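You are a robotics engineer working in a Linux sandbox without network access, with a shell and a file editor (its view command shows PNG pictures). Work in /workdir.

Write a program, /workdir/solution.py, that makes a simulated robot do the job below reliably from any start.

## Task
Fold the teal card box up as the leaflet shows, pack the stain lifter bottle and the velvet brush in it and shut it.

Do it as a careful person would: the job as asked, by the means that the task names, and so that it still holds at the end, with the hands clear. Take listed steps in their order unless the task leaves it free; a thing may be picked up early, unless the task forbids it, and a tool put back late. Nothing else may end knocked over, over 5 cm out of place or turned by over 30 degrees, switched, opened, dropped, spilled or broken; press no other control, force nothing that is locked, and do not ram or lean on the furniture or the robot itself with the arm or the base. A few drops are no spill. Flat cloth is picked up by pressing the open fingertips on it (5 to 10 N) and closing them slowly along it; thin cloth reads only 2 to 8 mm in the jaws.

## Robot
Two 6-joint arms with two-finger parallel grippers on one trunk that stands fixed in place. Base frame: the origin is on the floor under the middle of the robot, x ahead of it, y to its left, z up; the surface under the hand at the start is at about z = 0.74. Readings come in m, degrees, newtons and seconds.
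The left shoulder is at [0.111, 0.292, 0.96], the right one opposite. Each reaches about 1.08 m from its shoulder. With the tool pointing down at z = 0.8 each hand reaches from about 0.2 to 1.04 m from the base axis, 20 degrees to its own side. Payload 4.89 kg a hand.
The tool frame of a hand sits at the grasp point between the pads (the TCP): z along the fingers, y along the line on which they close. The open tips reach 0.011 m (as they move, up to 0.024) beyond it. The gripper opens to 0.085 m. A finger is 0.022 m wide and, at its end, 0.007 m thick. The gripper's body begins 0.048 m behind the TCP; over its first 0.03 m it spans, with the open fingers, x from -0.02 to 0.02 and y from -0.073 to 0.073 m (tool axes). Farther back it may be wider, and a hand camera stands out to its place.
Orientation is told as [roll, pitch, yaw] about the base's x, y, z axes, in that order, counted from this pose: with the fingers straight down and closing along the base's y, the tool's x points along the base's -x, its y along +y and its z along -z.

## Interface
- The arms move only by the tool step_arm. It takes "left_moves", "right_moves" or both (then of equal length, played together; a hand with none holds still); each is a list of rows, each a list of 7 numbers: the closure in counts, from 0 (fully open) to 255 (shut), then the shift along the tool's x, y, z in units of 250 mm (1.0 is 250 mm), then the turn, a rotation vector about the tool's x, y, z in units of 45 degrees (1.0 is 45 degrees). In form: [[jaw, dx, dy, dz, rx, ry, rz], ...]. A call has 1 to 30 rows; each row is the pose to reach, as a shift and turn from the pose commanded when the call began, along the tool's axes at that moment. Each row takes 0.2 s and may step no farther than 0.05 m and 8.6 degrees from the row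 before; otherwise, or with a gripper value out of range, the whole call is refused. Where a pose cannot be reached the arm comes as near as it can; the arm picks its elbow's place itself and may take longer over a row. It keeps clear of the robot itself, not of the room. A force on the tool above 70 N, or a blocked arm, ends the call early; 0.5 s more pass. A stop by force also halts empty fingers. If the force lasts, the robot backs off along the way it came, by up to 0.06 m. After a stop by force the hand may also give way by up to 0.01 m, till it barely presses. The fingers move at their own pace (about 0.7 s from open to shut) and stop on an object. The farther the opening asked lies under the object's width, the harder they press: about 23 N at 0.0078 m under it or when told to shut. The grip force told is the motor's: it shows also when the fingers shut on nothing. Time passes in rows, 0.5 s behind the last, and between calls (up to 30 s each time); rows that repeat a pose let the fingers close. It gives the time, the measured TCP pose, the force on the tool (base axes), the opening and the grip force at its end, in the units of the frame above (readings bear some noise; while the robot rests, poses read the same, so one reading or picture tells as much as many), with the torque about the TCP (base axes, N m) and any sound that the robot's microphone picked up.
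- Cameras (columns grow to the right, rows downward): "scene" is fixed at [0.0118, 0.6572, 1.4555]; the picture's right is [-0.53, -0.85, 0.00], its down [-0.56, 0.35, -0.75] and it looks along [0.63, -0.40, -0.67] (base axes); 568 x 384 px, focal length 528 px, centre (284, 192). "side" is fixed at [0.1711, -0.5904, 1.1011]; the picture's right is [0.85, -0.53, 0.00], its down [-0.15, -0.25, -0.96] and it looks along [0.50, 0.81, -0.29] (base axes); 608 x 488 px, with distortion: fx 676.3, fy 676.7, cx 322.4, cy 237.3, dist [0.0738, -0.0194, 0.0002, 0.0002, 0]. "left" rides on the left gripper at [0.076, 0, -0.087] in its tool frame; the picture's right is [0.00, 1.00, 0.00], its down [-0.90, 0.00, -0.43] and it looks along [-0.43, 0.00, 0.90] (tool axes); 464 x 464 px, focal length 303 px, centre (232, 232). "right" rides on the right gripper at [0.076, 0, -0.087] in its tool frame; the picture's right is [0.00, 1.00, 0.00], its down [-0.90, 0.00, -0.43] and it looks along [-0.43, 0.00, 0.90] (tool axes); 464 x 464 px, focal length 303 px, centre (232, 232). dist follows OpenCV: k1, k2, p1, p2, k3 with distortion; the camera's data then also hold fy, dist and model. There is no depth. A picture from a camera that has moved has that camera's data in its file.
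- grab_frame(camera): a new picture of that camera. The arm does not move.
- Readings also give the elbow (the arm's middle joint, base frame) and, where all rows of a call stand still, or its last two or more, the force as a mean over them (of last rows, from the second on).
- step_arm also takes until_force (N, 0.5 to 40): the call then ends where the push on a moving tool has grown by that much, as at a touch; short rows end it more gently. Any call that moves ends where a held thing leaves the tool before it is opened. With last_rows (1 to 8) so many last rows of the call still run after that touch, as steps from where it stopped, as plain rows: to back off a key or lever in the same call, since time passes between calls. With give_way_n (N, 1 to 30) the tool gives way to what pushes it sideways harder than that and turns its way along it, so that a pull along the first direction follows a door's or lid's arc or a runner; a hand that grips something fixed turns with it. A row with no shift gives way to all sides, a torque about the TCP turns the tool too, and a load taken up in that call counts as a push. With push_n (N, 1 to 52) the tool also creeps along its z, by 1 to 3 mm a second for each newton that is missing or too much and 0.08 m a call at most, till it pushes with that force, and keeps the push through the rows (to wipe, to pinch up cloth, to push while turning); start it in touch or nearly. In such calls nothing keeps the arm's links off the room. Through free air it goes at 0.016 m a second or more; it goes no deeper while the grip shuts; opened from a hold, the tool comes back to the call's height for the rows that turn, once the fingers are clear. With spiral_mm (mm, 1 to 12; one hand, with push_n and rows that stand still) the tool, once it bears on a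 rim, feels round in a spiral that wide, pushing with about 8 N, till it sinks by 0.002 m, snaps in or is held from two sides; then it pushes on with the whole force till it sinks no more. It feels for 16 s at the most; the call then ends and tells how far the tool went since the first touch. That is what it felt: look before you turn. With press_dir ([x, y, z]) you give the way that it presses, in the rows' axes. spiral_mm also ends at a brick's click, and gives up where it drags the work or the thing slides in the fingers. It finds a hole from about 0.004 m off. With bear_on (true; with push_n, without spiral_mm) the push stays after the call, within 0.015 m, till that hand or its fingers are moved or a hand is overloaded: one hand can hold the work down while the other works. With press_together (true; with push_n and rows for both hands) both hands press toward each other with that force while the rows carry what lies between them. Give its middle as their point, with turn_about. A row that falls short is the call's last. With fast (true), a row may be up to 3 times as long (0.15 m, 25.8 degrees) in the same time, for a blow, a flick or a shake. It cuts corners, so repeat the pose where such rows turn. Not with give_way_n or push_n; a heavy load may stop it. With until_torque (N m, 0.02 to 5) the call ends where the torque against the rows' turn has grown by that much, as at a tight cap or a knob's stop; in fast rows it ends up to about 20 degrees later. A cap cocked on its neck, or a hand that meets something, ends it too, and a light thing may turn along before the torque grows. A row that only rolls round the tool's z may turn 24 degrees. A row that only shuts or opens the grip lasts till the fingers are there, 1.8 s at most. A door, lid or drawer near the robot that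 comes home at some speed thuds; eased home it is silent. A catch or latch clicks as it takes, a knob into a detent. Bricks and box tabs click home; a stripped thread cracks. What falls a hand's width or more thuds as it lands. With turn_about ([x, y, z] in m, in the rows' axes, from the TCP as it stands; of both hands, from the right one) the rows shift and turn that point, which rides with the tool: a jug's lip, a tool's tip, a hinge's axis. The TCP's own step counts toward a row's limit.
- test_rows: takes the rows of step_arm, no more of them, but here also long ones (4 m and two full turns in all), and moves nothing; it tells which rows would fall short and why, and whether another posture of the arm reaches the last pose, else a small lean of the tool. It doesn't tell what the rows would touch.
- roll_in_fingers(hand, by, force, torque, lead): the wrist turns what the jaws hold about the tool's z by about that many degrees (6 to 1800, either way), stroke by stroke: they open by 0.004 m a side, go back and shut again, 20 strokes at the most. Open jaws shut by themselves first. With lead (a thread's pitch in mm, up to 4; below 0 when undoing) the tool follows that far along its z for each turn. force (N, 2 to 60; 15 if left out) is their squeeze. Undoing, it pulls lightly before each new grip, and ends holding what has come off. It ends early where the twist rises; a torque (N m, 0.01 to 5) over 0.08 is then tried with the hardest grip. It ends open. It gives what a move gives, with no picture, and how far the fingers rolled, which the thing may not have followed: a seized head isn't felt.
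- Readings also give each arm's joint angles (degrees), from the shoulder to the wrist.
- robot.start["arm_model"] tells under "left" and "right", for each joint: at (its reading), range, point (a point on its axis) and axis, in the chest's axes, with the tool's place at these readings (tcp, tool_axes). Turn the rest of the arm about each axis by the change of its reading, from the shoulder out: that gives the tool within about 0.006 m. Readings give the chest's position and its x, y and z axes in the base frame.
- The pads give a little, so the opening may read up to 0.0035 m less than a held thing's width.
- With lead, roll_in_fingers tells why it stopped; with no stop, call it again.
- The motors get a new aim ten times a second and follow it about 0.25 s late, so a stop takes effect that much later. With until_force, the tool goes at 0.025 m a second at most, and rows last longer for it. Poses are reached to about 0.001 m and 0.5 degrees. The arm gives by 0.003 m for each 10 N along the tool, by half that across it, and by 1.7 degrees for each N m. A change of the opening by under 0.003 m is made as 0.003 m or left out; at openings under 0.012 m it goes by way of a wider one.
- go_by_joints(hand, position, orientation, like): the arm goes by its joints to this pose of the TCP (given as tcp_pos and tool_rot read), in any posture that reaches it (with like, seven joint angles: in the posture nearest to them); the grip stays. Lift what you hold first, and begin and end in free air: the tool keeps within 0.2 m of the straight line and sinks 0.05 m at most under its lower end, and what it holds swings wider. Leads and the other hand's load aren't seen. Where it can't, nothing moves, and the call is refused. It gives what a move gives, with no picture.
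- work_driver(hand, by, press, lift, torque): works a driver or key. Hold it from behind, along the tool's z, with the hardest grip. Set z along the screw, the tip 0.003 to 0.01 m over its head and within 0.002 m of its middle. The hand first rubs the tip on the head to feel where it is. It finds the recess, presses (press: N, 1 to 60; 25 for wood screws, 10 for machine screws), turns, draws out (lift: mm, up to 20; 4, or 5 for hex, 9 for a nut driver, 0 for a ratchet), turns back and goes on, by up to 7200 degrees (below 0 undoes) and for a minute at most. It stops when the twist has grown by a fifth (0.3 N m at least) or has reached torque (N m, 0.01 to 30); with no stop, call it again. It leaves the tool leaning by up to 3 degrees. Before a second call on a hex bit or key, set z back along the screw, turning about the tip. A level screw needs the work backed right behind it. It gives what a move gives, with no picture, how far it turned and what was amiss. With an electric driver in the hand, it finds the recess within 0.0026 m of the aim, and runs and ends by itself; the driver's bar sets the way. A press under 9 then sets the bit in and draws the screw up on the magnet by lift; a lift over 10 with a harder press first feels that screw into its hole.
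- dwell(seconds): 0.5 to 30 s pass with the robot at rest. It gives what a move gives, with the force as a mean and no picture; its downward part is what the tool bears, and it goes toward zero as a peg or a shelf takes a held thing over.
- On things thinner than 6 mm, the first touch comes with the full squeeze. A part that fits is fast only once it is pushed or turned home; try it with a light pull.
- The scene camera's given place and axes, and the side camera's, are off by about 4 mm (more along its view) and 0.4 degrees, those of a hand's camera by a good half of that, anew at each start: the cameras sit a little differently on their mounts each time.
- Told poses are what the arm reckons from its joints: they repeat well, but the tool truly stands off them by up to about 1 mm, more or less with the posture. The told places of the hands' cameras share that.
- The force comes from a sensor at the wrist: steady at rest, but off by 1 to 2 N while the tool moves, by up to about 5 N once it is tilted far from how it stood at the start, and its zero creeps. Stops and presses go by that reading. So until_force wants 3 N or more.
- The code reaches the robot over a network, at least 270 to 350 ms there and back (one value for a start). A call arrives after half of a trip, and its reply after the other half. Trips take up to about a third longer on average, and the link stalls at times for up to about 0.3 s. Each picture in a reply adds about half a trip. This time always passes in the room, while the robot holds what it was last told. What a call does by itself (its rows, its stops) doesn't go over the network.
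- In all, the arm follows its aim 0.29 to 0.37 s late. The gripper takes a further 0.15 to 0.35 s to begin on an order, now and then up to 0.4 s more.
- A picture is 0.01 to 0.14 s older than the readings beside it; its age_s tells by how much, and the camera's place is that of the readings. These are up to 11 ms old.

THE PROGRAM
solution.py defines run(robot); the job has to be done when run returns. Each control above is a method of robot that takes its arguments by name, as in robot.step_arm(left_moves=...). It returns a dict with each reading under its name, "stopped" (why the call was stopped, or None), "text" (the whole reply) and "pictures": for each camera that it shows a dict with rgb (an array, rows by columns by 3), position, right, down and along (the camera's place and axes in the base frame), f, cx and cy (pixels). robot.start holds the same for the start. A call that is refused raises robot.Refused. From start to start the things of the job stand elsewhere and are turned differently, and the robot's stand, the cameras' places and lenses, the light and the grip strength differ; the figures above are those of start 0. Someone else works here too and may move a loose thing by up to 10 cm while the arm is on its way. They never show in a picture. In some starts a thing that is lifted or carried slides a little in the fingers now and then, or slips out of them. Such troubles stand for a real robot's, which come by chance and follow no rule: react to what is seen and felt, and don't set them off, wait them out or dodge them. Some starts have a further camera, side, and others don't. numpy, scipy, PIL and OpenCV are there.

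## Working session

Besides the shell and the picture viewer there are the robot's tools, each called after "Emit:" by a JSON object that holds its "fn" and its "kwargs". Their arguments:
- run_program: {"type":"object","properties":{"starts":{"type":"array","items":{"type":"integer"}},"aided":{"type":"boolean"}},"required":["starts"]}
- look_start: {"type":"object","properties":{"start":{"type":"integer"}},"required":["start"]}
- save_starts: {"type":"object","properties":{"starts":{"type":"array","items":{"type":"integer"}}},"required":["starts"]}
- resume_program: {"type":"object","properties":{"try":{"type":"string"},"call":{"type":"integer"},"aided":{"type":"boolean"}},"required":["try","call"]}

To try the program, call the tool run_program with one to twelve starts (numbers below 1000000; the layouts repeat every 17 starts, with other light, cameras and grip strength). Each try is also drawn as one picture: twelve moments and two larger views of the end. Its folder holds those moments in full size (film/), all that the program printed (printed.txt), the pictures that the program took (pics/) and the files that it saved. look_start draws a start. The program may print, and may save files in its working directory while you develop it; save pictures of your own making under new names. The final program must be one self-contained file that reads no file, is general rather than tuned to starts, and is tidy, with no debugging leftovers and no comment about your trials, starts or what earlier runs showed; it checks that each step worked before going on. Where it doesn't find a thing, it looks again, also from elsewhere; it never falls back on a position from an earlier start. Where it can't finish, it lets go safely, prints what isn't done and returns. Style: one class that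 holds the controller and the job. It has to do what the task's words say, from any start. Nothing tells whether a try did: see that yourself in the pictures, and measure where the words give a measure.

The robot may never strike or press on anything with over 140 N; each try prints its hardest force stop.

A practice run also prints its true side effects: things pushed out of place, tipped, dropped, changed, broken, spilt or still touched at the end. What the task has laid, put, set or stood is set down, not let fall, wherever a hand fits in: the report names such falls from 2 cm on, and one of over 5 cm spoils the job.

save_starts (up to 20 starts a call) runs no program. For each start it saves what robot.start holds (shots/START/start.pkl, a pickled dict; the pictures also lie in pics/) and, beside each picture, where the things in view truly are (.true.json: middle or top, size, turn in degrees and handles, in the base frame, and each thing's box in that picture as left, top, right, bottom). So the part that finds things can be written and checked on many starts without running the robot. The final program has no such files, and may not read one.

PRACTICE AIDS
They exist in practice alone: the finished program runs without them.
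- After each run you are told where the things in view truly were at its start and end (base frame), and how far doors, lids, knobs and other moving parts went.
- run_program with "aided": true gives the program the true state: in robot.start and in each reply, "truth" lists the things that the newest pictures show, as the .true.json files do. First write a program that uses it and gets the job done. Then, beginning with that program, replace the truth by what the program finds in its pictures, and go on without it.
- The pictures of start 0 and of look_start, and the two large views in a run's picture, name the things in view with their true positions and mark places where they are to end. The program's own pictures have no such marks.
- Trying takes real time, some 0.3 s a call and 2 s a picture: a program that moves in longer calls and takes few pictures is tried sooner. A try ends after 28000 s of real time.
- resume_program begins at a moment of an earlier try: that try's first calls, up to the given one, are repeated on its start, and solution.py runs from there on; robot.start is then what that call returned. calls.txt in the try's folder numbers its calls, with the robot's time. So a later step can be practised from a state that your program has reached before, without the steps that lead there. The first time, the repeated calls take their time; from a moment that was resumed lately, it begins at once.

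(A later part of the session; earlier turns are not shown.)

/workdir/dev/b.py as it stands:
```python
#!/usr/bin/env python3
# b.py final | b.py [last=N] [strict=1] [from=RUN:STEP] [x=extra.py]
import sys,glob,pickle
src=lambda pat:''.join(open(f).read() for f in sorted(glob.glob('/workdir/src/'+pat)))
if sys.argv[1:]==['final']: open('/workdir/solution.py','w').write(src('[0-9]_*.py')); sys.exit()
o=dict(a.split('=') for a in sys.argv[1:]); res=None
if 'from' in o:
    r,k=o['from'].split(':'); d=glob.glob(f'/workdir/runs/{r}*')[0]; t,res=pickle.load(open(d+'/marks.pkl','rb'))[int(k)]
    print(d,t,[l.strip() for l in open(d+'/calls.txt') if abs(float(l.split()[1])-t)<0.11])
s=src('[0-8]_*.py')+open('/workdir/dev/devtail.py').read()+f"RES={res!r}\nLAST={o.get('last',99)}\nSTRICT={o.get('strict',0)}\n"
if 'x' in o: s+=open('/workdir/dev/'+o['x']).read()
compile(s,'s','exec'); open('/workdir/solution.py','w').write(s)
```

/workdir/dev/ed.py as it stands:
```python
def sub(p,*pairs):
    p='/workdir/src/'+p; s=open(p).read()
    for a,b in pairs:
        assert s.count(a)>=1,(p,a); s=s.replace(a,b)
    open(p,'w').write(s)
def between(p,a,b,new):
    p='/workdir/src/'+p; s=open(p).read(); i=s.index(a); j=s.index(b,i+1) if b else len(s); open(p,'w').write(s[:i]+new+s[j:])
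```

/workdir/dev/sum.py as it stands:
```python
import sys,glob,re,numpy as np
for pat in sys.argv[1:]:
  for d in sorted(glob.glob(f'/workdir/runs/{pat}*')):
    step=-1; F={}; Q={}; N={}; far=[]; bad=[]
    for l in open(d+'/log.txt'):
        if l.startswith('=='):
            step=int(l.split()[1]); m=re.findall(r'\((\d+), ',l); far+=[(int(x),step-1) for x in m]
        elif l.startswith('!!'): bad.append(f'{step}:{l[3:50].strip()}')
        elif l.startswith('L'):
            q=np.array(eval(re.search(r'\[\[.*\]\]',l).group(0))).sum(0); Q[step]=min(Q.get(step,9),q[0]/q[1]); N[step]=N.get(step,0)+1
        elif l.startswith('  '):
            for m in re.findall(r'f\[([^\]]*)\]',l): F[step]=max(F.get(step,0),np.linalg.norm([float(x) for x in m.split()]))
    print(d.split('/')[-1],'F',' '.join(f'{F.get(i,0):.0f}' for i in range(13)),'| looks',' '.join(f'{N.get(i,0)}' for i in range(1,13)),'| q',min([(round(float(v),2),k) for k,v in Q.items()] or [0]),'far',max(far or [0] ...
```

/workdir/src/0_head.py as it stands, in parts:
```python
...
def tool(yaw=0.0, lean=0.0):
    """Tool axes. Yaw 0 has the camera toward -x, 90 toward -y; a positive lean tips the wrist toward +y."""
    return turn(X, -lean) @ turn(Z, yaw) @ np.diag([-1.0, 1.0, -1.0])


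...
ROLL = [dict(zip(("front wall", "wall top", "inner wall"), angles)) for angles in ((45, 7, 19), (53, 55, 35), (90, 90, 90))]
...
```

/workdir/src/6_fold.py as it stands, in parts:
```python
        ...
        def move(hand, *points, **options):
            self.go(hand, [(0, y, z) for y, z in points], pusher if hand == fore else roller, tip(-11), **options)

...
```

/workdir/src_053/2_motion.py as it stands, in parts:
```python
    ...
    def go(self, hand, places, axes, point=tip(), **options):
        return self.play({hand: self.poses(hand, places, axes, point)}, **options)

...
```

```bash
cd /workdir; python3 dev/sum.py 054 | cut -c1-130; grep -A75 "== 5" runs/054_start1020/log.txt | head -48 | cut -c1-140 | grep -v "\]   $"; echo; grep -A20 "== 5" runs/052_start0/log.txt | cut -c1-140 | grep -v "\]   $"; grep -E "^calib" runs/054_start1020/log.txt | cut -c90-
```

```text
054_start1020 F 5 13 57 2 12 57 0 0 0 0 0 0 0 | looks 3 7 4 3 66 0 0 0 0 0 0 0 | q (0.87, 5) far (799, 2) 5:the tabs haven't click
054_start2041 F 6 12 48 2 12 33 32 49 26 2 3 4 14 | looks 4 7 4 3 2 5 3 10 2 2 2 3 | q (0.97, 4) far (801, 2)
054_start3062 F 6 11 38 1 5 32 30 35 35 2 2 3 15 | looks 4 8 4 3 2 5 3 11 2 2 2 3 | q (0.94, 2) far (793, 5)
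054_start4083 F 6 13 37 1 11 35 32 43 32 2 2 3 15 | looks 3 7 4 3 2 5 3 11 2 2 2 3 | q (0.96, 4) far (792, 5)
054_start5104 F 6 11 39 1 12 33 31 42 36 2 2 3 14 | looks 2 7 4 3 2 5 3 11 2 2 2 3 | q (0.87, 5) far (742, 5)
054_start6133 F 5 14 37 2 11 34 29 35 35 2 2 2 13 | looks 5 7 4 3 2 5 3 11 2 2 2 3 | q (0.96, 4) far (789, 5)
054_start7146 F 7 12 37 1 10 31 32 40 32 3 1 3 15 | looks 3 10 4 4 2 5 3 13 2 2 2 3 | q (0.96, 4) far (793, 5)
054_start8172 F 7 11 34 1 11 31 30 45 34 1 1 2 13 | looks 4 7 4 3 2 5 3 11 2 2 2 3 | q (0.96, 4) far (785, 5)
== 5 roll the inner wall over till it clicks 274.6 before: [(742, 240.2), None]
L17 err [-0.5  2.4 -0.2] [[150, 152]] wt=8(1)  0.1s
   283.3 F [  1.3 -84.4  62.4] f[ 0.6 -3.  -1.1] fw=91 wt=4 iw=28  
   286.7 F [  1.4 -77.1  56.9] f[-6.3 -2.2 25.7] wt=15 iw=49 nfe=102 ffe=99  
   289.8 B [ 0.4 44.  33.4] f[ 0.5  0.1 -0.1] fw=92 nfe=107 ffe=103  
   293.6 B [ -0.5 -39.8  97.8] f[0.3 1.  0.5] ns=84 nfe=108 ffe=104  
   304.7 B [  1.2 -48.1   8.2] f[-3.6  1.6 27.8] fw=88 wt=75 iw=79 ns=88 nfe=89 fs=88 ffe=89  
   307.9 F [  1.6 -92.2  23.1] f[ 0.4 -6.3 -0.1] fw=90 nfe=92 ffe=92  
   313.2 B [  1.9 -72.1  10.9] f[ 1.1 26.2  0. ] wt=70 iw=110 nfe=90 ffe=90  
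   316.0 B [ 1.1  9.6 83.4] f[1.  0.3 0.9] fw=58 wt=43 iw=61 ns=85 nfe=88 fs=84 ffe=88  
   318.5 F [  1.7 -99.7  64.8] f[-0.   0.2 -2. ] fw=53  
   323.9 F [  1.1 -74.6  54.7] f[-0.4  0.9 -0.1] wt=45 iw=65  
   328.6 F [  0.9 -73.6  48.5] f[-3.3 -4.7 24.3] fw=50 wt=52 iw=71 ns=90 nfe=90 fs=90 ffe=91  
   330.8 F [ -0.5 -73.4  89.8] f[-0.9  1.1 -0.9] wt=43 iw=61 ns=85 fs=84  
L18 err [-0.6  1.4 -0. ] [[138, 138], [136, 172]] wt=89(43) iw=90(61)  0.3s
L19 err [-0.4  1.9 -0.1] [[126, 126], [135, 170]] wt=89(43) iw=90(61)  0.2s
L20 err [-0.2  1.9 -0.1] [[147, 147]] wt=59(43) iw=38(61)  0.1s
   358.6 F [ -0.  -89.4  48.5] f[-0.  -1.4 -0.7] fw=89  
   361.9 F [  0.3 -79.   51.5] f[-4.2 -5.4 13.8] fw=91 wt=53 iw=52 nfe=98 ffe=96  
   364.2 B [-0.7 44.8 34.5] f[0.9 0.1 0.4] wt=56 iw=50  
   369.0 B [ -0.6 -37.7  99.2] f[1.1 0.2 0.5] wt=58 nfe=97 fs=85  
   380.0 B [  1.1 -47.8   8.1] f[-5.8  4.4 29.2] wt=64 iw=93 ns=88 nfe=92 fs=88 ffe=92  
   383.0 F [  0.7 -91.4  22.8] f[ 0.1 -5.3 -0.3] fw=88 nfe=90 ffe=90  
   388.2 B [  1.  -72.2   9.8] f[ 1.6 27.4  0.2] fw=90 wt=69 iw=111  
   392.0 B [ 0.1  7.8 83.4] f[ 0.7 -0.1  0.1] fw=58 wt=43 iw=65 ns=85 nfe=88 fs=84 ffe=88  
   395.1 F [  -0.  -100.6   65.7] f[-0.   0.4 -1.4] fw=53  
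   404.7 F [  0.1 -73.7  48.3] f[-9.2 -5.3 25.8] fw=51 wt=50 iw=73 ns=90 nfe=90 fs=90 ffe=92  
   406.9 F [  0.7 -74.   89.5] f[-0.8  1.3 -0.4] wt=43 iw=65 ns=85 fs=84  
L21 err [-0.6  1.4  0. ] [[141, 141], [138, 173]] wt=89(43) iw=90(65)  0.3s
L22 err [-0.3  1.5  0.1] [[125, 126], [135, 173]] wt=89(43) iw=90(65)  0.3s

== 5 roll the inner wall over till it clicks 269.5
L16 err [-0.4  2.3  0.1] [[140, 149]]   0.1s
   278.3 F [  0.3 -84.6  63. ] f[ 1.5 -1.4 -0.5] fw=90 wt=5  
   281.8 F [  0.4 -76.7  57.6] f[-2.   0.4 24.4] wt=18 iw=46 nfe=96 ffe=94  
   284.0 B [ 0.2 44.3 34.1] f[ 0.9 -0.5 -1. ] wt=20  
   287.9 B [  0.2 -39.6  98.7] f[ 0.9  0.5 -0.4] wt=23 iw=42  
   299.0 B [  0.6 -48.    8.3] f[-4.4  2.6 26.7] fw=88 wt=84 iw=70 ns=89 nfe=89 fs=89 ffe=89  
   302.2 F [  0.4 -92.7  23.5] f[ 0.1 -5.4  0.2] nfe=90 ffe=91  
   307.5 B [  1.9 -72.1  10.8] f[-0.6 23.4  0. ] fw=90 wt=73 iw=107  
   310.4 B [ 0.5  9.2 83.5] f[ 0.7 -0.3 -0.3] iw=106  
   323.0 F [  0.7 -72.9  50.3] f[-3.9 -0.6 28.7] wt=87 iw=92 click, click 
L17 err [-0.5  1.1 -0.3] [[122, 124], [186, 187]] wt=95(88)  0.2s
== 6 turn in the back ears 328.8
43, 143]] z 739.9 [[0.7, -0.1, 0.2], [0.7, -1.0, 1.3], [-0.7, 0.1, -0.2], [-0.1, 0.9, 0.9]] [ 0.4  1.9 -0.1] edge [ 434. -192.]
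```

```bash
cd /workdir && cat > /tmp/e.py <<'EOF'
import sys; sys.path.insert(0,'/workdir/dev')
from ed import *
between('6_fold.py','''            move(aft, (-58, 17.5), (-90, 17.5), pace=3, wait=1)''','''            self.state.update(ROLL[2]''','''            move(aft, (-58, 17.5), (-90, 17.5), pace=3, wait=1)
            move(aft, (-78, 17.5), (-78, 4), pace=3)
            move(fore, (-79, 46), (-77, 51), (-69, 50), pace=3)
            self.go(fore, [(0, -75, 43), (0, -74, 36)], tool(90), pace=1.5, wait=1)
            move(aft, (-76, 18), (-50, 20), (0, 90), pace=10)
            self.go(fore, [(0, -74, 34)], tool(90), wait=0.6)
            self.go(fore, [(0, -74, 90)], tool(90), pace=10)
''')
EOF
python3 /tmp/e.py; dev/b.py from=054_start1020:5 last=5 strict=1
```

```text
/workdir/runs/054_start1020 274.6 ['114 274.6 s step_arm']
```

```bash
cd /workdir && cat src/0_head.py src/1_class.py src/2_motion.py
```

```text
"""Fold a roll-end card box, pack a bottle and a brush in it and shut it.

Lengths are in mm, angles in degrees and forces in N. The box frame has its origin on the table under the
middle of the box's floor, y toward the lid and x away from the robot (the blank is symmetric in x).
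"""
import re
from itertools import product

import cv2
import numpy as np
from scipy.ndimage import binary_opening, distance_transform_edt, label, map_coordinates
from scipy.spatial.transform import Rotation

HANDS = ("left", "right")
X, Y, Z = np.eye(3)
OPEN = 85.3  # the widest gap of the fingers
SPAN = 795  # the most that upper arm and forearm are asked to span


def vec(*parts):
    return np.array(parts, float)


def sin(angle):
    return np.sin(np.radians(angle))


def cos(angle):
    return np.cos(np.radians(angle))


def turn(axis, angle):
    """Rotation matrix about a unit axis."""
    cross = np.array([[0, -axis[2], axis[1]], [axis[2], 0, -axis[0]], [-axis[1], axis[0], 0]])
    return np.eye(3) + sin(angle) * cross + (1 - cos(angle)) * cross @ cross


def tool(yaw=0.0, lean=0.0):
    """Tool axes. Yaw 0 has the camera toward -x, 90 toward -y; a positive lean tips the wrist toward +y."""
    return turn(X, -lean) @ turn(Z, yaw) @ np.diag([-1.0, 1.0, -1.0])


def tip(x=0.0, y=0.0, gap=9.7):
    """A point on the end of the fingers in tool axes; they reach farther as they close."""
    return vec(x, y, np.sqrt(57.5 ** 2 - (gap / 2 - 5.6) ** 2) - 33)


def both_sides(*half):
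    """A symmetric outline from its corners at x > 0."""
    return [*half, *[(-x, y) for x, y in half[::-1]]]


# The flat blank. Each panel: its parent, a point of its crease, the way out from the crease, its outline.
PANELS = {
    "floor": (None, (0, 0), Y, both_sides((91.4, -79.1), (91.4, 79.1))),
    "front wall": ("floor", (0, -79.1), -Y, both_sides((91.4, -127.2), (91.4, -79.1))),
    "wall top": ("front wall", (0, -127.2), -Y, both_sides((88.4, -133.9), (88.8, -127.2))),
    "inner wall": ("wall top", (0, -133.9), -Y, both_sides(
        (33, -179.7), (36, -183.3), (65, -183.3), (68, -179.7), (86, -179.7), (88.4, -133.9))),
    "back wall": ("floor", (0, 79.1), Y, both_sides((91.4, 79.1), (91.4, 127))),
    "lid": ("back wall", (0, 127), Y, both_sides((87, 127), (87, 275.1))),
    "flap": ("lid", (0, 275.1), Y, both_sides((82, 275.1), (70, 313.8))),
}
SIDES = {"near": -1, "far": 1}
for which, sign in SIDES.items():
    for part, (parent, crease, way, corners) in {
        "side": ("floor", (91.4, 0), X, [(91.4, -75.7), (139.4, -75.7), (139.4, 75.7), (91.4, 75.7)]),
        "front ear": (which + " side", (0, -75.7), -Y,
                      [(94.5, -135.4), (128, -135.4), (137.5, -115), (137.5, -75.7), (94.5, -75.7)]),
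        "back ear": (which + " side", (0, 75.7), Y, [(94.5, 75.7), (137.5, 75.7), (137.5, 110.5), (127.5, 130), (94.5, 130)]),
        "wing": ("lid", (87, 0), X, [(87, 133), (100, 138), (112, 150), (126.7, 176), (126.7, 251.5), (87, 267.4)]),
    }.items():
        PANELS[f"{which} {part}"] = (parent, (sign * crease[0], crease[1]), way * [sign, 1, 1],
                                     [(sign * x, y) for x, y in corners[::sign]])
CARD = 3.0
TABLE = 740.0
# The box's place and crease angles; "rocked" is 1 while the lid lies on the table and the tray stands up instead.
FLAT = {"x": 0.0, "y": 0.0, "z": TABLE, "yaw": 0.0, "rocked": 0, **dict.fromkeys(PANELS, 0.0)}
# The ways in which the front wall's three panels come to rest: raised, creased at the top, and rolled in.
ROLL = [dict(zip(("front wall", "wall top", "inner wall"), angles)) for angles in ((45, 7, 19), (53, 55, 35), (90, 90, 90))]
# The same for the lid once it has been pushed over: shut, and sprung back.
LID = [dict(zip(("back wall", "lid", "flap"), angles)) for angles in ((88, 93, 87), (88, 78, 85), (70, 55, 70), (50, 50, 70))]

# What the blank and the fingertips sweep while folding, and where a fingertip needs the table under it.
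ZONE = both_sides((25, -213), (95, -188), (150, -132), (170, -25), (170, 5), (150, 130), (158, 185), (158, 230),
                  (130, 255), (75, 318), (25, 347))
FOOTHOLDS = [(-152, -10), (-140, 205), (0, -194), (0, 327)]

# The things to pack: length, width and height of the outline that shows, yellowness against the table,
# and the score from which a match is believed.
ITEMS = {"bottle": (97, 44, 12, (-1, -0.17), 0.65), "brush": (109, 38, 21, (-0.17, 0.1), 0.86)}
CELL = 2.0
ROOM = np.stack(np.mgrid[340:1000:CELL, -340:940:CELL], -1)  # x and y of the cells of a top view


class BoxPacker:
    """Controller and job. self.state holds the box's place, its crease angles and the cameras' errors."""

    def __init__(self, robot):
        self.robot, self.reply = robot, robot.start
        self.shoulder = {hand: 1000 * (vec(*robot.start["chest position"]) + robot.start["arm_model"][hand]["point"][0])
                         for hand in HANDS}
        self.aim = {hand: self.measured(hand) for hand in HANDS}
        self.opening = dict.fromkeys(HANDS, OPEN)
        self.state = dict(FLAT)
        self.mirror, self.fore, self.aft = 1, "right", "left"
        self.tint, self.bare, self.edge, self.workplace = {}, None, None, None
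        self.items, self.held, self.heard = {}, None, ""

    def steps_of_job(self):
        return [
            ("find the blank, the bottle and the brush", self.survey),
            ("lay the blank where the hands have room", self.make_room),
            ("fold up the sides", self.fold_sides),
            ("turn in the front ears", self.fold_front_ears),
            ("raise the front wall", self.raise_front_wall),
            ("roll the inner wall over till it clicks", self.roll_inner_wall),
            ("turn in the back ears", self.fold_back_ears),
            ("raise the back wall", self.raise_back_wall),
            ("fold the lid's wings and flap", self.fold_lid),
            ("set the tray back on its floor", self.set_upright),
            ("pack the bottle", lambda: self.pack("bottle")),
            ("pack the brush", lambda: self.pack("brush")),
            ("shut the lid", self.shut),
        ]

    def run(self):
        """Every step checks its own result and may be begun again; each gets four tries."""
        steps = self.steps_of_job()
        for number, (words, step) in enumerate(steps):
            for _ in range(4):
                try:
                    step()
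                    break
                except (RuntimeError, self.robot.Refused) as trouble:
                    print(f"Trying to {words}: {trouble}")
                    self.let_go()
            else:
                print("Not done: " + "; ".join(words for words, _ in steps[number:]))
                return
        print("The box is folded, packed and shut.")

    def let_go(self):
        """Set down what is carried, release the card and draw both hands up."""
        for hand in HANDS:
            try:
                self.aim[hand] = self.measured(hand)
                self.grip(hand, self.opening[hand])
                if self.held == hand and self.gap(hand) > 15:
                    place, axes = self.aim[hand]
                    self.play({hand: [(vec(*place[:2], self.state["z"] + 22), axes)]}, until_force=5)
                if self.opening[hand] == 0 and self.gap(hand) > 1.5:
                    self.grip(hand, self.gap(hand) + 12)
                self.withdraw(hand)
            except (RuntimeError, self.robot.Refused) as trouble:
                print(f"Letting go with the {hand} hand: {trouble}")
        self.held = None

    # ------------------------------------------------------------------ arms

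    def measured(self, hand):
        roll_pitch_yaw = Rotation.from_euler("xyz", self.reply[hand + "_tool_rot"], degrees=True)
        return 1000 * vec(*self.reply[hand + "_tcp_pos"]), roll_pitch_yaw.as_matrix() @ tool()

    def force(self, hand):
        return vec(*self.reply[hand + "_force"])

    def gap(self, hand):
        return 1000 * self.reply[hand + "_finger_gap"]

    def stretch(self, hand, tips, along):
        """How far the upper arm and forearm must span to put the fingertips there, pointing along."""
        side = np.sign(self.shoulder[hand][1])
        wrist = tips - 266 * along - self.shoulder[hand]
        bearing = np.arctan2(wrist[..., 1], wrist[..., 0]) + side * np.arcsin(133 / np.hypot(wrist[..., 0], wrist[..., 1]))
        across = np.stack([-np.sin(bearing), np.cos(bearing), 0 * bearing], -1)
        link = np.cross(along, across)
        return np.linalg.norm(wrist + 133 * side * across - 100 * link / np.linalg.norm(link, axis=-1, keepdims=True), axis=-1)

    @staticmethod
    def split(axes):
        """Tool axes as a lean (rotation vector) and a yaw; blending these keeps the wrist within its range."""
        hinge = np.cross(-Z, axes[:, 2])
        lean = hinge / np.sinc(np.arccos(np.clip(-axes[2, 2], -1, 1)) / np.pi)
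        upright = Rotation.from_rotvec(-lean).as_matrix() @ axes
        return np.r_[np.degrees(lean), np.degrees(np.arctan2(-upright[1, 0], -upright[0, 0]))]

    def rows(self, start, poses, pace):
        """Poses on straight lines from start through the given ones, at most pace mm and 8 degrees apart."""
        out = []
        for end in poses:
            a, b = self.split(start[1]), self.split(end[1])
            swing = np.linalg.norm(b[:3] - a[:3]) + abs(b[3] - a[3])
            count = int(max(1, np.ceil(np.linalg.norm(end[0] - start[0]) / pace), np.ceil(swing / 8)))
            for share in np.arange(1, count + 1) / count:
                mix = a + share * (b - a)
                axes = Rotation.from_rotvec(mix[:3], degrees=True).as_matrix() @ tool(mix[3])
                out.append((start[0] + share * (end[0] - start[0]), axes))
            start = end
        return out

    def play(self, tracks, pace=42, wait=0, free=False, **options):
        """Move one or both hands through poses in the base frame; returns whether until_force ended the move.

        wait adds seconds at the last pose. free says that the hands end in the air, where the measured
        pose tells what was commanded.
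        """
        rows = {hand: self.rows(self.aim[hand], poses, pace) for hand, poses in tracks.items()}
        count = max(map(len, rows.values())) + int(round(wait / 0.2))
        rows = {hand: poses + poses[-1:] * (count - len(poses)) for hand, poses in rows.items()}
        for first in range(0, count, 30):
            moves = {}
            for hand, poses in rows.items():
                place, axes = self.aim[hand]
                closure = float(np.clip(255 * (1 - self.opening[hand] / OPEN), 0, 255))
                moves[hand + "_moves"] = [
                    [closure, *(axes.T @ (p - place) / 250).tolist(),
                     *(Rotation.from_matrix(axes.T @ r).as_rotvec(degrees=True) / 45).tolist()]
                    for p, r in poses[first:first + 30]]
                self.aim[hand] = poses[first:first + 30][-1]
            self.reply = self.robot.step_arm(**moves, **options)
            self.heard += str(self.reply.get("heard") or "")
            short = re.search(r".*out of reach.*", self.reply["text"])
            if self.reply["stopped"] or short:
                self.aim = {hand: self.measured(hand) for hand in HANDS}
                if short or "until_force" not in options:
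                    raise RuntimeError(short.group(0) if short else self.reply["stopped"])
                return True
        if free:
            self.aim.update({hand: self.measured(hand) for hand in rows})
        return False

    def grip(self, hand, opening):
        self.opening[hand] = opening
        self.play({hand: [self.aim[hand]]}, wait=0.8)

    def withdraw(self, hand, height=110):
        """Draw a hand back along its fingers, then straight up, till its tips are at that height."""
        place, axes = self.aim[hand]
        short = self.state["z"] + height - (place + axes @ tip())[2]
        if short > 1:
            back = min(short, 25) * -axes[:, 2]
            self.play({hand: [(place + back, axes), (place + back + Z * (short - back[2]), axes)]}, free=True)

    def frame(self, state=None):
        """Origin and axes of the box frame; they are mirrored where that makes x point away from the robot."""
        state = state or self.state
        return vec(state["x"], state["y"], state["z"]), turn(Z, state["yaw"]) @ np.diag([self.mirror, 1, 1])

    def error(self, hand, kind, state=None):
        """How far a hand's "arm" stands off its told place, or its camera's "mount" or "tilt" off the told one."""
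        return vec(*[(state or self.state).get((hand, kind, i), 0) for i in range(3)])

    def pose(self, hand, place, axes, point=tip()):
        """The TCP pose that puts a point of the tool on a place in the base frame."""
        return place - axes @ point - self.error(hand, "arm"), axes

    def poses(self, hand, places, axes, point=tip(), state=None):
        """The same for places in the box frame; axes is one for all, or a list with one for each."""
        origin, basis = self.frame(state)
        flip = vec(1, self.mirror, 1)
        each = axes if isinstance(axes, list) else [axes] * len(places)
        return [self.pose(hand, origin + basis @ place, basis @ r * flip, point * flip) for place, r in zip(places, each)]

    def go(self, hand, places, axes, point=tip(), **options):
        return self.play({hand: self.poses(hand, places, axes, point)}, **options)

    def where(self, hand, point=tip()):
        """Where a point of the tool is, in the box frame."""
        origin, basis = self.frame()
        place, axes = self.measured(hand)
        return basis.T @ (place + axes @ (point * [1, self.mirror, 1]) + self.error(hand, "arm") - origin)

    def hover(self, hand, place, axes, point=tip(), opening=0):
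        """Take a hand over the box's walls to a place in the air."""
        rise = self.aim[hand][0] + Z * max(85 - self.where(hand)[2], 0), self.aim[hand][1]
        self.opening[hand] = opening
        self.play({hand: [rise, *self.poses(hand, [(*place[:2], max(place[2], 85))], axes, point)]}, free=True)
        if place[2] < 85:
            self.go(hand, [place], axes, point, pace=20, free=True)
```

```bash
cd /workdir && cat src/6_fold.py
```

```text
    # ------------------------------------------------------------------ folding

    def park(self, hand, y=None):
        """Take a hand high over the box's middle line, by default to where its camera is over its own end."""
        (origin, basis), placed = self.frame(), self.placed(self.state)
        ys = [(placed[name][0] @ (*corner, 0) + placed[name][1] - origin) @ basis[:, 1]
              for name, panel in PANELS.items() for corner in panel[3]]
        usual, yaw = (min(ys) + 85, 90) if hand == self.fore else (max(max(ys) - 45, min(ys) + 310), -90)
        place = vec(0, usual if y is None else y, 205)
        excess = max(self.stretch(hand, origin + basis @ place, -Z) - SPAN, 0)
        self.hover(hand, place - 1.5 * excess * X, tool(yaw))

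    def look(self, hand, *doubtful, y=None, **options):
        """Look with one hand while the other holds the box."""
        origin = self.frame()[0]
        self.park(hand, y)
        self.locate(*doubtful, hands=[hand], **options)
        if np.linalg.norm(self.frame()[0] - origin) > 25:
            raise RuntimeError("the box has moved")

    def look_at(self, hand, name, y):
        """Look at a panel at y; the fore hand has to go along the box for those at the back."""
        self.look(hand, name, y=y - 70 if hand == self.fore and y > 100 else None)

    def look_with_both(self, *doubtful, **options):
        for hand in HANDS:
            self.withdraw(hand, 85)
        for hand in sorted(HANDS, key=lambda hand: abs(self.where(hand)[1] - 100)):
            self.park(hand)
        return self.locate(*doubtful, **options)

    def hold(self, hand, y, press):
        """Pin the card to the table at y on its middle line; press is how far the arm is sprung."""
        axes, point = (tool(0, 35), tip(0, 7)) if hand == self.aft else (tool(0, -25), tip(0, -7))
        if np.linalg.norm(self.where(hand, point) - (0, y, 2)) < 15:
            return
        self.look_with_both()
        if np.linalg.norm(self.frame()[0] - self.workplace) > 45 and self.state["back wall"] < 20:
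            self.make_room()
        radius = y - 79.1
        slope = self.state["back wall"] * (1 - self.state["rocked"] if radius > 0 else 0)
        self.hover(hand, (0, 79.1 + radius * cos(slope), 14 + radius * sin(slope)), axes, point)
        self.go(hand, [(0, y, -press)], axes, point, pace=6)
        self.state["rocked"] = int(radius > 0)

    def fold(self, hand, name, hinge, length, axes, top, wait, least):
        """Fold a panel up from the table and over to top, so that it springs back to least or more.

        A flat panel is first broken out of the plane by pressing on its edge and rising.
        """
        way = PANELS[name][2]
        corner = tip(-11 * np.sign(axes[:, 0] @ way))
        drop = 0.27 * length
        arm, radius = length - 10.5, length - drop + 2

        def at(out, up):
            return hinge + out * way + up * Z

        def arc(angle):
            if angle < 90:
                return at((length - 1) * cos(angle) + 1.5 * sin(angle), max(2, 1.5 + length * sin(angle) - drop))
            return at(radius * cos(angle) + 1.5 * sin(angle), 1.5 + radius * sin(angle) - 1.5 * cos(angle))

        broken = False
        for attempt in range(9):
            self.look_at(hand, name, hinge[1])
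            if self.state[name] > least:
                return
            self.hover(hand, at(length + 7, 8), axes, corner)
            if broken or self.state[name] > 50 or attempt % 4 == 3:
                self.go(hand, [at(length + 4, 2)] + [arc(a) for a in np.linspace(20, top, 14)], axes, corner, wait=wait)
                self.go(hand, [arc(a) for a in np.linspace(top, 50, 6)[1:]] + [at(length * cos(50) + 5, 65)], axes, corner)
                broken, self.state[name] = False, 0.6 * top - 7
                self.state.update({ear: -12.0 for ear, panel in PANELS.items() if panel[0] == name})
            else:
                self.go(hand, [at(length + 7, -0.5), at(arm, -0.5)]
                        + [at(arm * cos(a), arm * sin(a) - 0.5) for a in np.linspace(0, 50, 8)[1:]], axes, corner, pace=5.5)
                broken = np.linalg.norm(self.force(hand)) > 5
                self.go(hand, [at(length + 7, arm * sin(50))], axes, corner, pace=15)
                self.state[name] = 15.0 if broken else 2.0
        raise RuntimeError(f"the {name} doesn't stay up")

    def fold_sides(self):
        self.hold(self.aft, 50, 20)
        for which, sign in SIDES.items():
            self.fold(self.fore, which + " side", vec(sign * 91.4, -10, 0), 48, tool(), 156, 3.5, 72)

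    def fold_ears(self, hand, end, way):
        """Sweep both ears at one end round their creases, well past square."""
        for which, sign in SIDES.items():
            name = f"{which} {end} ear"

            def swept(angle, z=14):
                return sign * (94 - 42 * sin(angle) + 13 * cos(angle)), way * (75.7 + 42 * cos(angle) + 13 * sin(angle)), z

            for _ in range(3):
                self.look_at(hand, name, way * 150)
                if self.state[name] > 60:
                    break
                self.hover(hand, (sign * 136, way * 118, 14), tool())
                self.go(hand, [swept(angle) for angle in np.linspace(0, 157, 14)], tool(), wait=3)
                self.go(hand, [swept(angle) for angle in np.linspace(157, 60, 6)[1:]] + [swept(60, 85)], tool())
                self.state[name] = 90.0
            else:
                raise RuntimeError(f"the {name} doesn't stay in")

    def fold_front_ears(self):
        self.hold(self.aft, 50, 20)
        self.fold_ears(self.fore, "front", -1)
        for sign in SIDES.values():
            corner = tip(sign * 11)
            self.hover(self.fore, (sign * 110, -50, 32), tool(), corner)
            self.go(self.fore, [(sign * 91, -50, 32), (sign * 110, -50, 32)], tool(), corner, pace=10)

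    def raise_front_wall(self):
        """Curl the flat end off the table, then swing it up against the ears."""
        hand, axes, corner = self.fore, tool(90), tip(-11)
        self.hold(self.aft, 50, 20)

        def at(out, up):
            return 0, -79.1 - out, up

        def arc(angle):
            return at(90 * cos(angle), max(2, 90 * sin(angle) - 10.5))

        for _ in range(5):
            self.look(hand, "front wall", "inner wall")
            if self.state["front wall"] > 30:
                return
            self.hover(hand, at(108, 8), axes, corner)
            if self.state["front wall"] + self.state["wall top"] + self.state["inner wall"] < 10:
                self.go(hand, [at(108, -0.5), at(93, -0.5), at(91, 12), at(87, 24), at(81, 33), at(75, 38)],
                        axes, corner, pace=5.5, wait=1.5)
                self.go(hand, [at(87, 28), at(108, 22)], axes, corner, pace=10)
                self.state.update({"wall top": 4.0, "inner wall": 20.0})
            else:
                self.go(hand, [at(106, 2)] + [arc(a) for a in np.linspace(8, 100, 16)], axes, corner, wait=2.5)
                self.go(hand, [arc(a) for a in np.linspace(100, 50, 5)[1:]] + [at(80, 85)], axes, corner)
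                self.state["front wall"] = 45.0
        raise RuntimeError("the front wall doesn't stay up")

    def roll_inner_wall(self):
        """One hand holds the front wall up, the other rolls the inner wall down; then the tabs are pressed home."""
        fore, aft, pusher, roller = self.fore, self.aft, tool(90, -25), tool(-90, 35)

        def move(hand, *points, **options):
            self.go(hand, [(0, y, z) for y, z in points], pusher if hand == fore else roller, tip(-11), **options)

        for _ in range(4):
            self.hold(aft, 50, 20)
            self.look(fore, options=ROLL)
            if self.state["wall top"] < 30:
                raising = (-149, 52), (-128, 52), (-117, 56), (-105, 61), (-89, 66), (-74, 67), (-70, 62)
            else:
                raising = (-149, 36), (-112, 34), (-95, 40), (-82, 44), (-79, 52), (-73, 56)
            move(fore, (-160, 130), (-160, 85), raising[0], free=True)
            move(fore, *raising[1:-1], pace=8)
            move(fore, raising[-1], (-68, 56), (-68, 49), pace=2)
            self.go(aft, [(0, 50, 30)], tool(0, 35), tip(0, 7), pace=10)
            move(aft, (30, 105), (-48, 105), free=True)
            move(aft, (-46, 80), (-43, 65), (-41, 52), (-42, 40), (-48, 28), (-55, 19), (-58, 15), (-58, 4), pace=3, wait=1)
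            move(fore, (-72, 62), (-92, 58), (-88, 28), (-80, 28), pace=8)
            move(aft, (-58, 17.5), (-90, 17.5), pace=3, wait=1)
            move(aft, (-78, 17.5), (-78, 4), pace=3)
            move(fore, (-79, 46), (-77, 51), (-69, 50), pace=3)
            self.go(fore, [(0, -75, 43), (0, -74, 36)], tool(90), pace=1.5, wait=1)
            move(aft, (-76, 18), (-50, 20), (0, 90), pace=10)
            self.go(fore, [(0, -74, 34)], tool(90), wait=0.6)
            self.go(fore, [(0, -74, 90)], tool(90), pace=10)
            self.state.update(ROLL[2], **{which + " side": 89.0 for which in SIDES})
            self.look_with_both(options=ROLL)
            if self.state["inner wall"] > 60 and self.heard.count("click") >= 2:
                return
        raise RuntimeError("the tabs haven't clicked home")

    def helper_and_worker(self):
        """For the ears and wings at the back: the arm that reaches their far side more easily does the folding."""
        origin, basis = self.frame()
        return sorted(HANDS, key=lambda hand: -self.stretch(hand, origin + basis @ (140, 160, 0), -Z))

    def fold_back_ears(self):
        helper, worker = self.helper_and_worker()
        self.hold(helper, 0 if helper == self.fore else 252, 14)
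        self.fold_ears(worker, "back", 1)

    def raise_back_wall(self):
        """Pin the back wall and rock the tray up against it, so that no other crease can give instead."""
        hand, axes, corner = self.fore, tool(90), tip(-11)

        def arc(angles):
            return [(0, 79.1 - (154 - a / 6) * cos(a), (154 - a / 6) * sin(a) - 0.5) for a in angles]

        for _ in range(4):
            self.hold(self.aft, 100, 20)
            self.look(hand, "back wall")
            if self.state["back wall"] > 30:
                return
            self.hover(hand, (0, -92, 8), axes, corner)
            self.go(hand, [(0, -88, -0.5)] + arc((0, 5, 10)), axes, corner, pace=4)
            self.go(hand, arc(np.linspace(15, 92, 16)), axes, corner, pace=20, wait=3.5)
            self.go(hand, arc(np.linspace(85, 35, 6)) + [(0, -80, 100), (0, -90, 160)], axes, corner, pace=20)
            self.state["back wall"] = 41.0
        raise RuntimeError("the back wall doesn't stay up")

    def fold_lid(self):
        helper, worker = self.helper_and_worker()
        self.hold(helper, 165 if helper == self.fore else 252, 14)
        for which, sign in SIDES.items():
            hinge = vec(sign * 87, 215 if helper == self.fore else 202, 0)
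            self.fold(worker, which + " wing", hinge, 39, tool(), 165, 3.5, 82)
        self.hold(self.fore, 165, 14)
        self.fold(self.aft, "flap", vec(0, 275.1, 0), 38.4, tool(-90), 126, 1.5, 58)

    def set_upright(self):
        """Take the lid by a wing and swing it up, so that the tray comes down gently on its floor."""
        hand, crease, grasp = self.aft, vec(0, 79.1, 1.5), vec(-86, 225, 16)
        for _ in range(3):
            self.look_with_both("back wall")
            if not self.state["rocked"]:
                return
            angles = np.linspace(0, self.state["back wall"], 10)
            places = [crease + turn(X, a) @ (grasp + min(a / 5, 2) * Y - crease) for a in angles]
            leans = [tool(90, 45 - a) for a in angles]
            self.hover(hand, grasp, leans[0], opening=30)
            self.grip(hand, 0)
            self.go(hand, places, leans, pace=10)
            self.grip(hand, 30)
            self.go(hand, [places[-1] + 85 * Z], leans[-1], pace=20)
            self.state["rocked"] = 0
        raise RuntimeError("the tray doesn't come down")

    @staticmethod
    def on_lid(wall, lid, along, flap=None, out=0):
        """A point on the lid's outer face or, with a flap angle, that far out on the flap's."""
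        def way(angle):
            return vec(0, cos(angle), sin(angle))
        slope = wall + lid + (flap or 0)
        return vec(0, 79.1, 1.5) + 47.9 * way(wall) + along * way(wall + lid) + out * way(slope) + 1.5 * way(slope - 90)

    # ------------------------------------------------------------------ packing and shutting

    def pack(self, name):
        """Lay an item lengthwise in its own half of the box and see that it is there."""
        slot, nearest = (32, -2) if name == "bottle" else (-35, -95)
        for _ in range(4):
            views = self.look_with_both()
            (origin, basis), target = self.frame(), self.footprint([(slot, 2)])[0]
            if name not in self.items and not self.find(name, views, target):
                self.look_for(name)
            middle, heading = self.items[name]
            corners = (self.outline(middle, heading, 105, 36) - origin[:2]) @ basis[:2, :2]
            if (corners > (nearest, -79)).all() and (corners < (95, 83)).all():
                del self.items[name]
                return
            behind = (np.linspace(middle, target, 15) - origin[:2]) @ basis[:2, 1]
            heights = np.interp(behind, (30, 160, 330, 410), (75, 200, 200, 75))
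            self.carry(name, self.carrier(middle, target), target, self.state["yaw"] + 90, CARD, heights)
        raise RuntimeError(f"the {name} doesn't come to lie in the box")

    def shut(self):
        """Push the lid over, tuck its flap in behind the front wall with the other hand and press it home."""
        fore, aft, pusher, tucker = self.fore, self.aft, tool(90, 55), tool(90, -20)

        def push(wall, lid, along=85):
            normal = vec(0, sin(wall + lid), -cos(wall + lid))
            return self.on_lid(wall, lid, along) + normal * (11 * abs(pusher[:, 0] @ normal))

        def tuck(lid, flap, out=26):
            return self.on_lid(90.5, lid, 148.1, flap, out)

        pushed = self.state["lid"] > 25
        self.look_with_both("back wall", options=LID if pushed else ({},))
        if not pushed:
            self.hover(fore, (0, -80, 60), tucker)
            self.go(fore, [(0, -80, 44)], tucker, pace=5)
            self.look(aft)
        self.go(aft, [(0, 330, 170)], pusher, free=True)
        self.go(aft, [(0, 300, 110), (0, 260, 50)], pusher, free=True)
        self.go(aft, [push(a, 0, 85 + 0.8 * max(0, 70 - a)) for a in np.linspace(33, 91, 9)]
                + [push(91, a) for a in np.linspace(0, 55, 9)[1:]], pusher)
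        self.state.update(LID[0])
        self.withdraw(fore, 56)
        self.go(fore, [(0, -125, max(self.where(fore)[2], 75)), (0, -125, 75)], tucker, free=True)
        self.go(aft, [push(90.5, 61), push(90.5, 67)], pusher)
        self.go(fore, [(0, -105, 95)] + [tuck(67, a) for a in (50, 65, 80, 95, 105, 114)], tucker, tip(-11))
        closing = ((71, 26), (74, 26), (76, 26), (78, 23), (79.5, 19))
        self.play({aft: self.poses(aft, [push(90.5, a) for a, _ in closing], pusher),
                   fore: self.poses(fore, [tuck(a, 112, out) for a, out in closing], tucker, tip(-11))})
        self.go(fore, [(0, -95, 70), (0, -130, 100)], tucker)
        caught = self.go(aft, [push(90.5, a) for a in (84, 90, 95.5)], pusher, pace=2.5, wait=2.5, until_force=30)
        self.go(aft, [push(90.5, a) for a in (70, 50)], pusher, pace=8)
        self.look_with_both("lid", "flap", options=LID)
        if caught or self.state["back wall"] + self.state["lid"] < 171:
            raise RuntimeError("the lid hasn't stayed shut")
```

Emit:
{"fn": "resume_program", "kwargs": {"try": "054_start1020", "call": 114, "aided": true}}

```text
start 1020: the program ran to its end; ended at 340 s after 22 calls; force stops 0; side effects: none; picture: runs/055_start1020/film.png
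truly, at the start (base frame, m): teal card box middle [0.65, 0.086, 0.741], turned 17.0 degrees; stain lifter bottle middle [0.695, 0.559, 0.75], turned 1.0 degrees; teal card box inside top [0.65, 0.088, 0.743], turned 17.0 degrees; velvet brush middle [0.54, -0.133, 0.751], turned -81.0 degrees; teal card box lid flap middle [0.564, 0.368, 0.741], turned to 0.0 degrees (shut 90.0, open 0.0); teal card box right lid wing middle [0.691, 0.312, 0.741], turned to 0.0 degrees (shut 90.0, open 0.0); teal card box lid middle [0.591, 0.278, 0.741], turned to 0.0 degrees (shut 90.0, open 0.0); teal card box left front ear middle [0.571, -0.048, 0.741], turned to -0.0 degrees (shut 90.0, open 0.0); scrap tray middle [0.535, 0.715, 0.755], turned -90.0 degrees; teal card box left lid wing middle [0.49, 0.25, 0.741], turned to 0.0 degrees (shut 90.0, open 0.0); teal card box inner wall middle [0.696, -0.065, 0.741], turned to 0.0 degrees (shut 90.0, open 0.0); teal card box wall top middle [0.689, -0.039, 0.741], turned to -0.0 degrees (shut 90.0, open 0.0); teal card box right back ear middle [0.731, 0.218, 0.741], turned to 0.0 degrees (shut 90.0, open 0.0); teal card box front wall middle [0.681, -0.013, 0.741], turned to -0.0 degrees (shut 90.0, open 0.0); teal card box left side middle [0.54, 0.052, 0.741], turned to 0.0 degrees (shut 90.0, open 0.0); teal card box back wall middle [0.62, 0.185, 0.741], turned to -0.0 degrees (shut 90.0, open 0.0)
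truly, at the end (base frame, m): teal card box middle [0.61, 0.168, 0.741], turned -2.0 degrees; stain lifter bottle middle [0.695, 0.559, 0.75], turned 1.0 degrees; teal card box inside top [0.61, 0.17, 0.743], turned -2.0 degrees; velvet brush middle [0.54, -0.133, 0.751], turned -81.0 degrees; teal card box wall top middle [0.607, 0.093, 0.79], turned to 79.7 degrees (shut 90.0, open 0.0); teal card box inner wall middle [0.607, 0.096, 0.767], turned to 99.3 degrees (shut 90.0, open 0.0); teal card box front wall middle [0.607, 0.089, 0.766], turned to 89.5 degrees (shut 90.0, open 0.0); teal card box right front ear middle [0.67, 0.09, 0.766], turned to 89.6 degrees (shut 90.0, open 0.0); teal card box left front ear middle [0.544, 0.095, 0.766], turned to 89.6 degrees (shut 90.0, open 0.0); teal card box right side middle [0.702, 0.165, 0.766], turned to 88.8 degrees (shut 90.0, open 0.0); teal card box left side middle [0.518, 0.172, 0.766], turned to 88.9 degrees (shut 90.0, open 0.0); teal card box lid flap middle [0.623, 0.463, 0.742], turned to 0.0 degrees (shut 90.0, open 0.0); teal card box lid middle [0.619, 0.37, 0.741], turned to 0.0 degrees (shut 90.0, open 0.0); teal card box right back ear middle [0.711, 0.267, 0.765], turned to -9.3 degrees (shut 90.0, open 0.0); teal card box right lid wing middle [0.724, 0.368, 0.742], turned to 0.1 degrees (shut 90.0, open 0.0); teal card box left back ear middle [0.516, 0.274, 0.765], turned to -13.9 degrees (shut 90.0, open 0.0)
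truly, parts that move: teal card box lid flap turns from 90 (shut) to 0 (open) degrees: 0 at the start, -0.1 to 0 on the way, 0 at the end; teal card box right lid wing turns from 90 (shut) to 0 (open) degrees: 0 at the start, 0 to 0.1 on the way, 0.1 at the end; teal card box lid turns from 90 (shut) to 0 (open) degrees: 0 at the start, -0.8 to 0 on the way, 0 at the end; teal card box left front ear turns from 90 (shut) to 0 (open) degrees: -0 at the start, -33.2 to 159.4 on the way, 89.6 at the end; teal card box left lid wing turns from 90 (shut) to 0 (open) degrees: 0 at the start, 0 to 0.1 on the way, 0.1 at the end; teal card box inner wall turns from 90 (shut) to 0 (open) degrees: 0 at the start, 0 to 104.8 on the way, 99.3 at the end; teal card box wall top turns from 90 (shut) to 0 (open) degrees: -0 at the start, -0.2 to 93.3 on the way, 79.7 at the end; teal card box right back ear turns from 90 (shut) to 0 (open) degrees: 0 at the start, -25.1 to 0.3 on the way, -9.3 at the end
The box is folded, packed and shut.
```

```bash
cd /workdir && cat $(dev/L)/log.txt | cut -c1-170 | grep -v "\]   $" | tail -60; cat dev/b.py
```

```text
== 5 roll the inner wall over till it clicks 274.6 before: [None, None]
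L0 err [-0.4  2.5 -0.3] [[147, 153]] wt=8(1)  0.1s
   282.6 F [  0.9 -84.7  63. ] f[-0.5 -2.2 -0.6] fw=91 wt=3 iw=27  
   285.9 F [  0.7 -76.8  57.3] f[-6.2 -1.9 23. ] wt=15 iw=49 nfe=101 ffe=98  
   288.2 B [-1.  43.5 34. ] f[-0.1  0.3  0.2] nfe=104 ffe=101  
   292.9 B [  0.6 -39.1  98. ] f[0.3 0.7 0. ] wt=16 iw=48 ns=84 ffe=102  
   304.0 B [  0.  -48.    8.2] f[-6.5  3.3 29. ] fw=88 wt=93 iw=60 ns=90 nfe=90 fs=90 ffe=90  
   307.0 F [  1.  -92.2  23.9] f[-1.6 -7.4  1.3] fw=91 nfe=92 ffe=92  
   312.2 B [  0.9 -71.6  12.8] f[ 0.2 26.7  4.4] wt=76 iw=105 nfe=90 ffe=90  
   315.2 B [  0.9 -65.9   7.9] f[-4.2  8.4 28.3] wt=80 iw=101 click, click 
   328.4 B [-0.3  7.9 83.3] f[0.9 0.  0.3] fw=90 iw=99  
L1 err [-0.   2.2 -0.2] [[136, 136], [164, 164]] wt=90(80) iw=90(99)  0.2s
#!/usr/bin/env python3
# b.py final | b.py [last=N] [strict=1] [from=RUN:STEP] [x=extra.py]
import sys,glob,pickle
src=lambda pat:''.join(open(f).read() for f in sorted(glob.glob('/workdir/src/'+pat)))
if sys.argv[1:]==['final']: open('/workdir/solution.py','w').write(src('[0-9]_*.py')); sys.exit()
o=dict(a.split('=') for a in sys.argv[1:]); res=None
if 'from' in o:
    r,k=o['from'].split(':'); d=glob.glob(f'/workdir/runs/{r}*')[0]; t,res=pickle.load(open(d+'/marks.pkl','rb'))[int(k)]
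    print(d,t,[l.strip() for l in open(d+'/calls.txt') if abs(float(l.split()[1])-t)<0.11])
s=src('[0-8]_*.py')+open('/workdir/dev/devtail.py').read()+f"RES={res!r}\nLAST={o.get('last',99)}\nSTRICT={o.get('strict',0)}\n"
if 'x' in o: s+=open('/workdir/dev/'+o['x']).read()
compile(s,'s','exec'); open('/workdir/solution.py','w').write(s)
```

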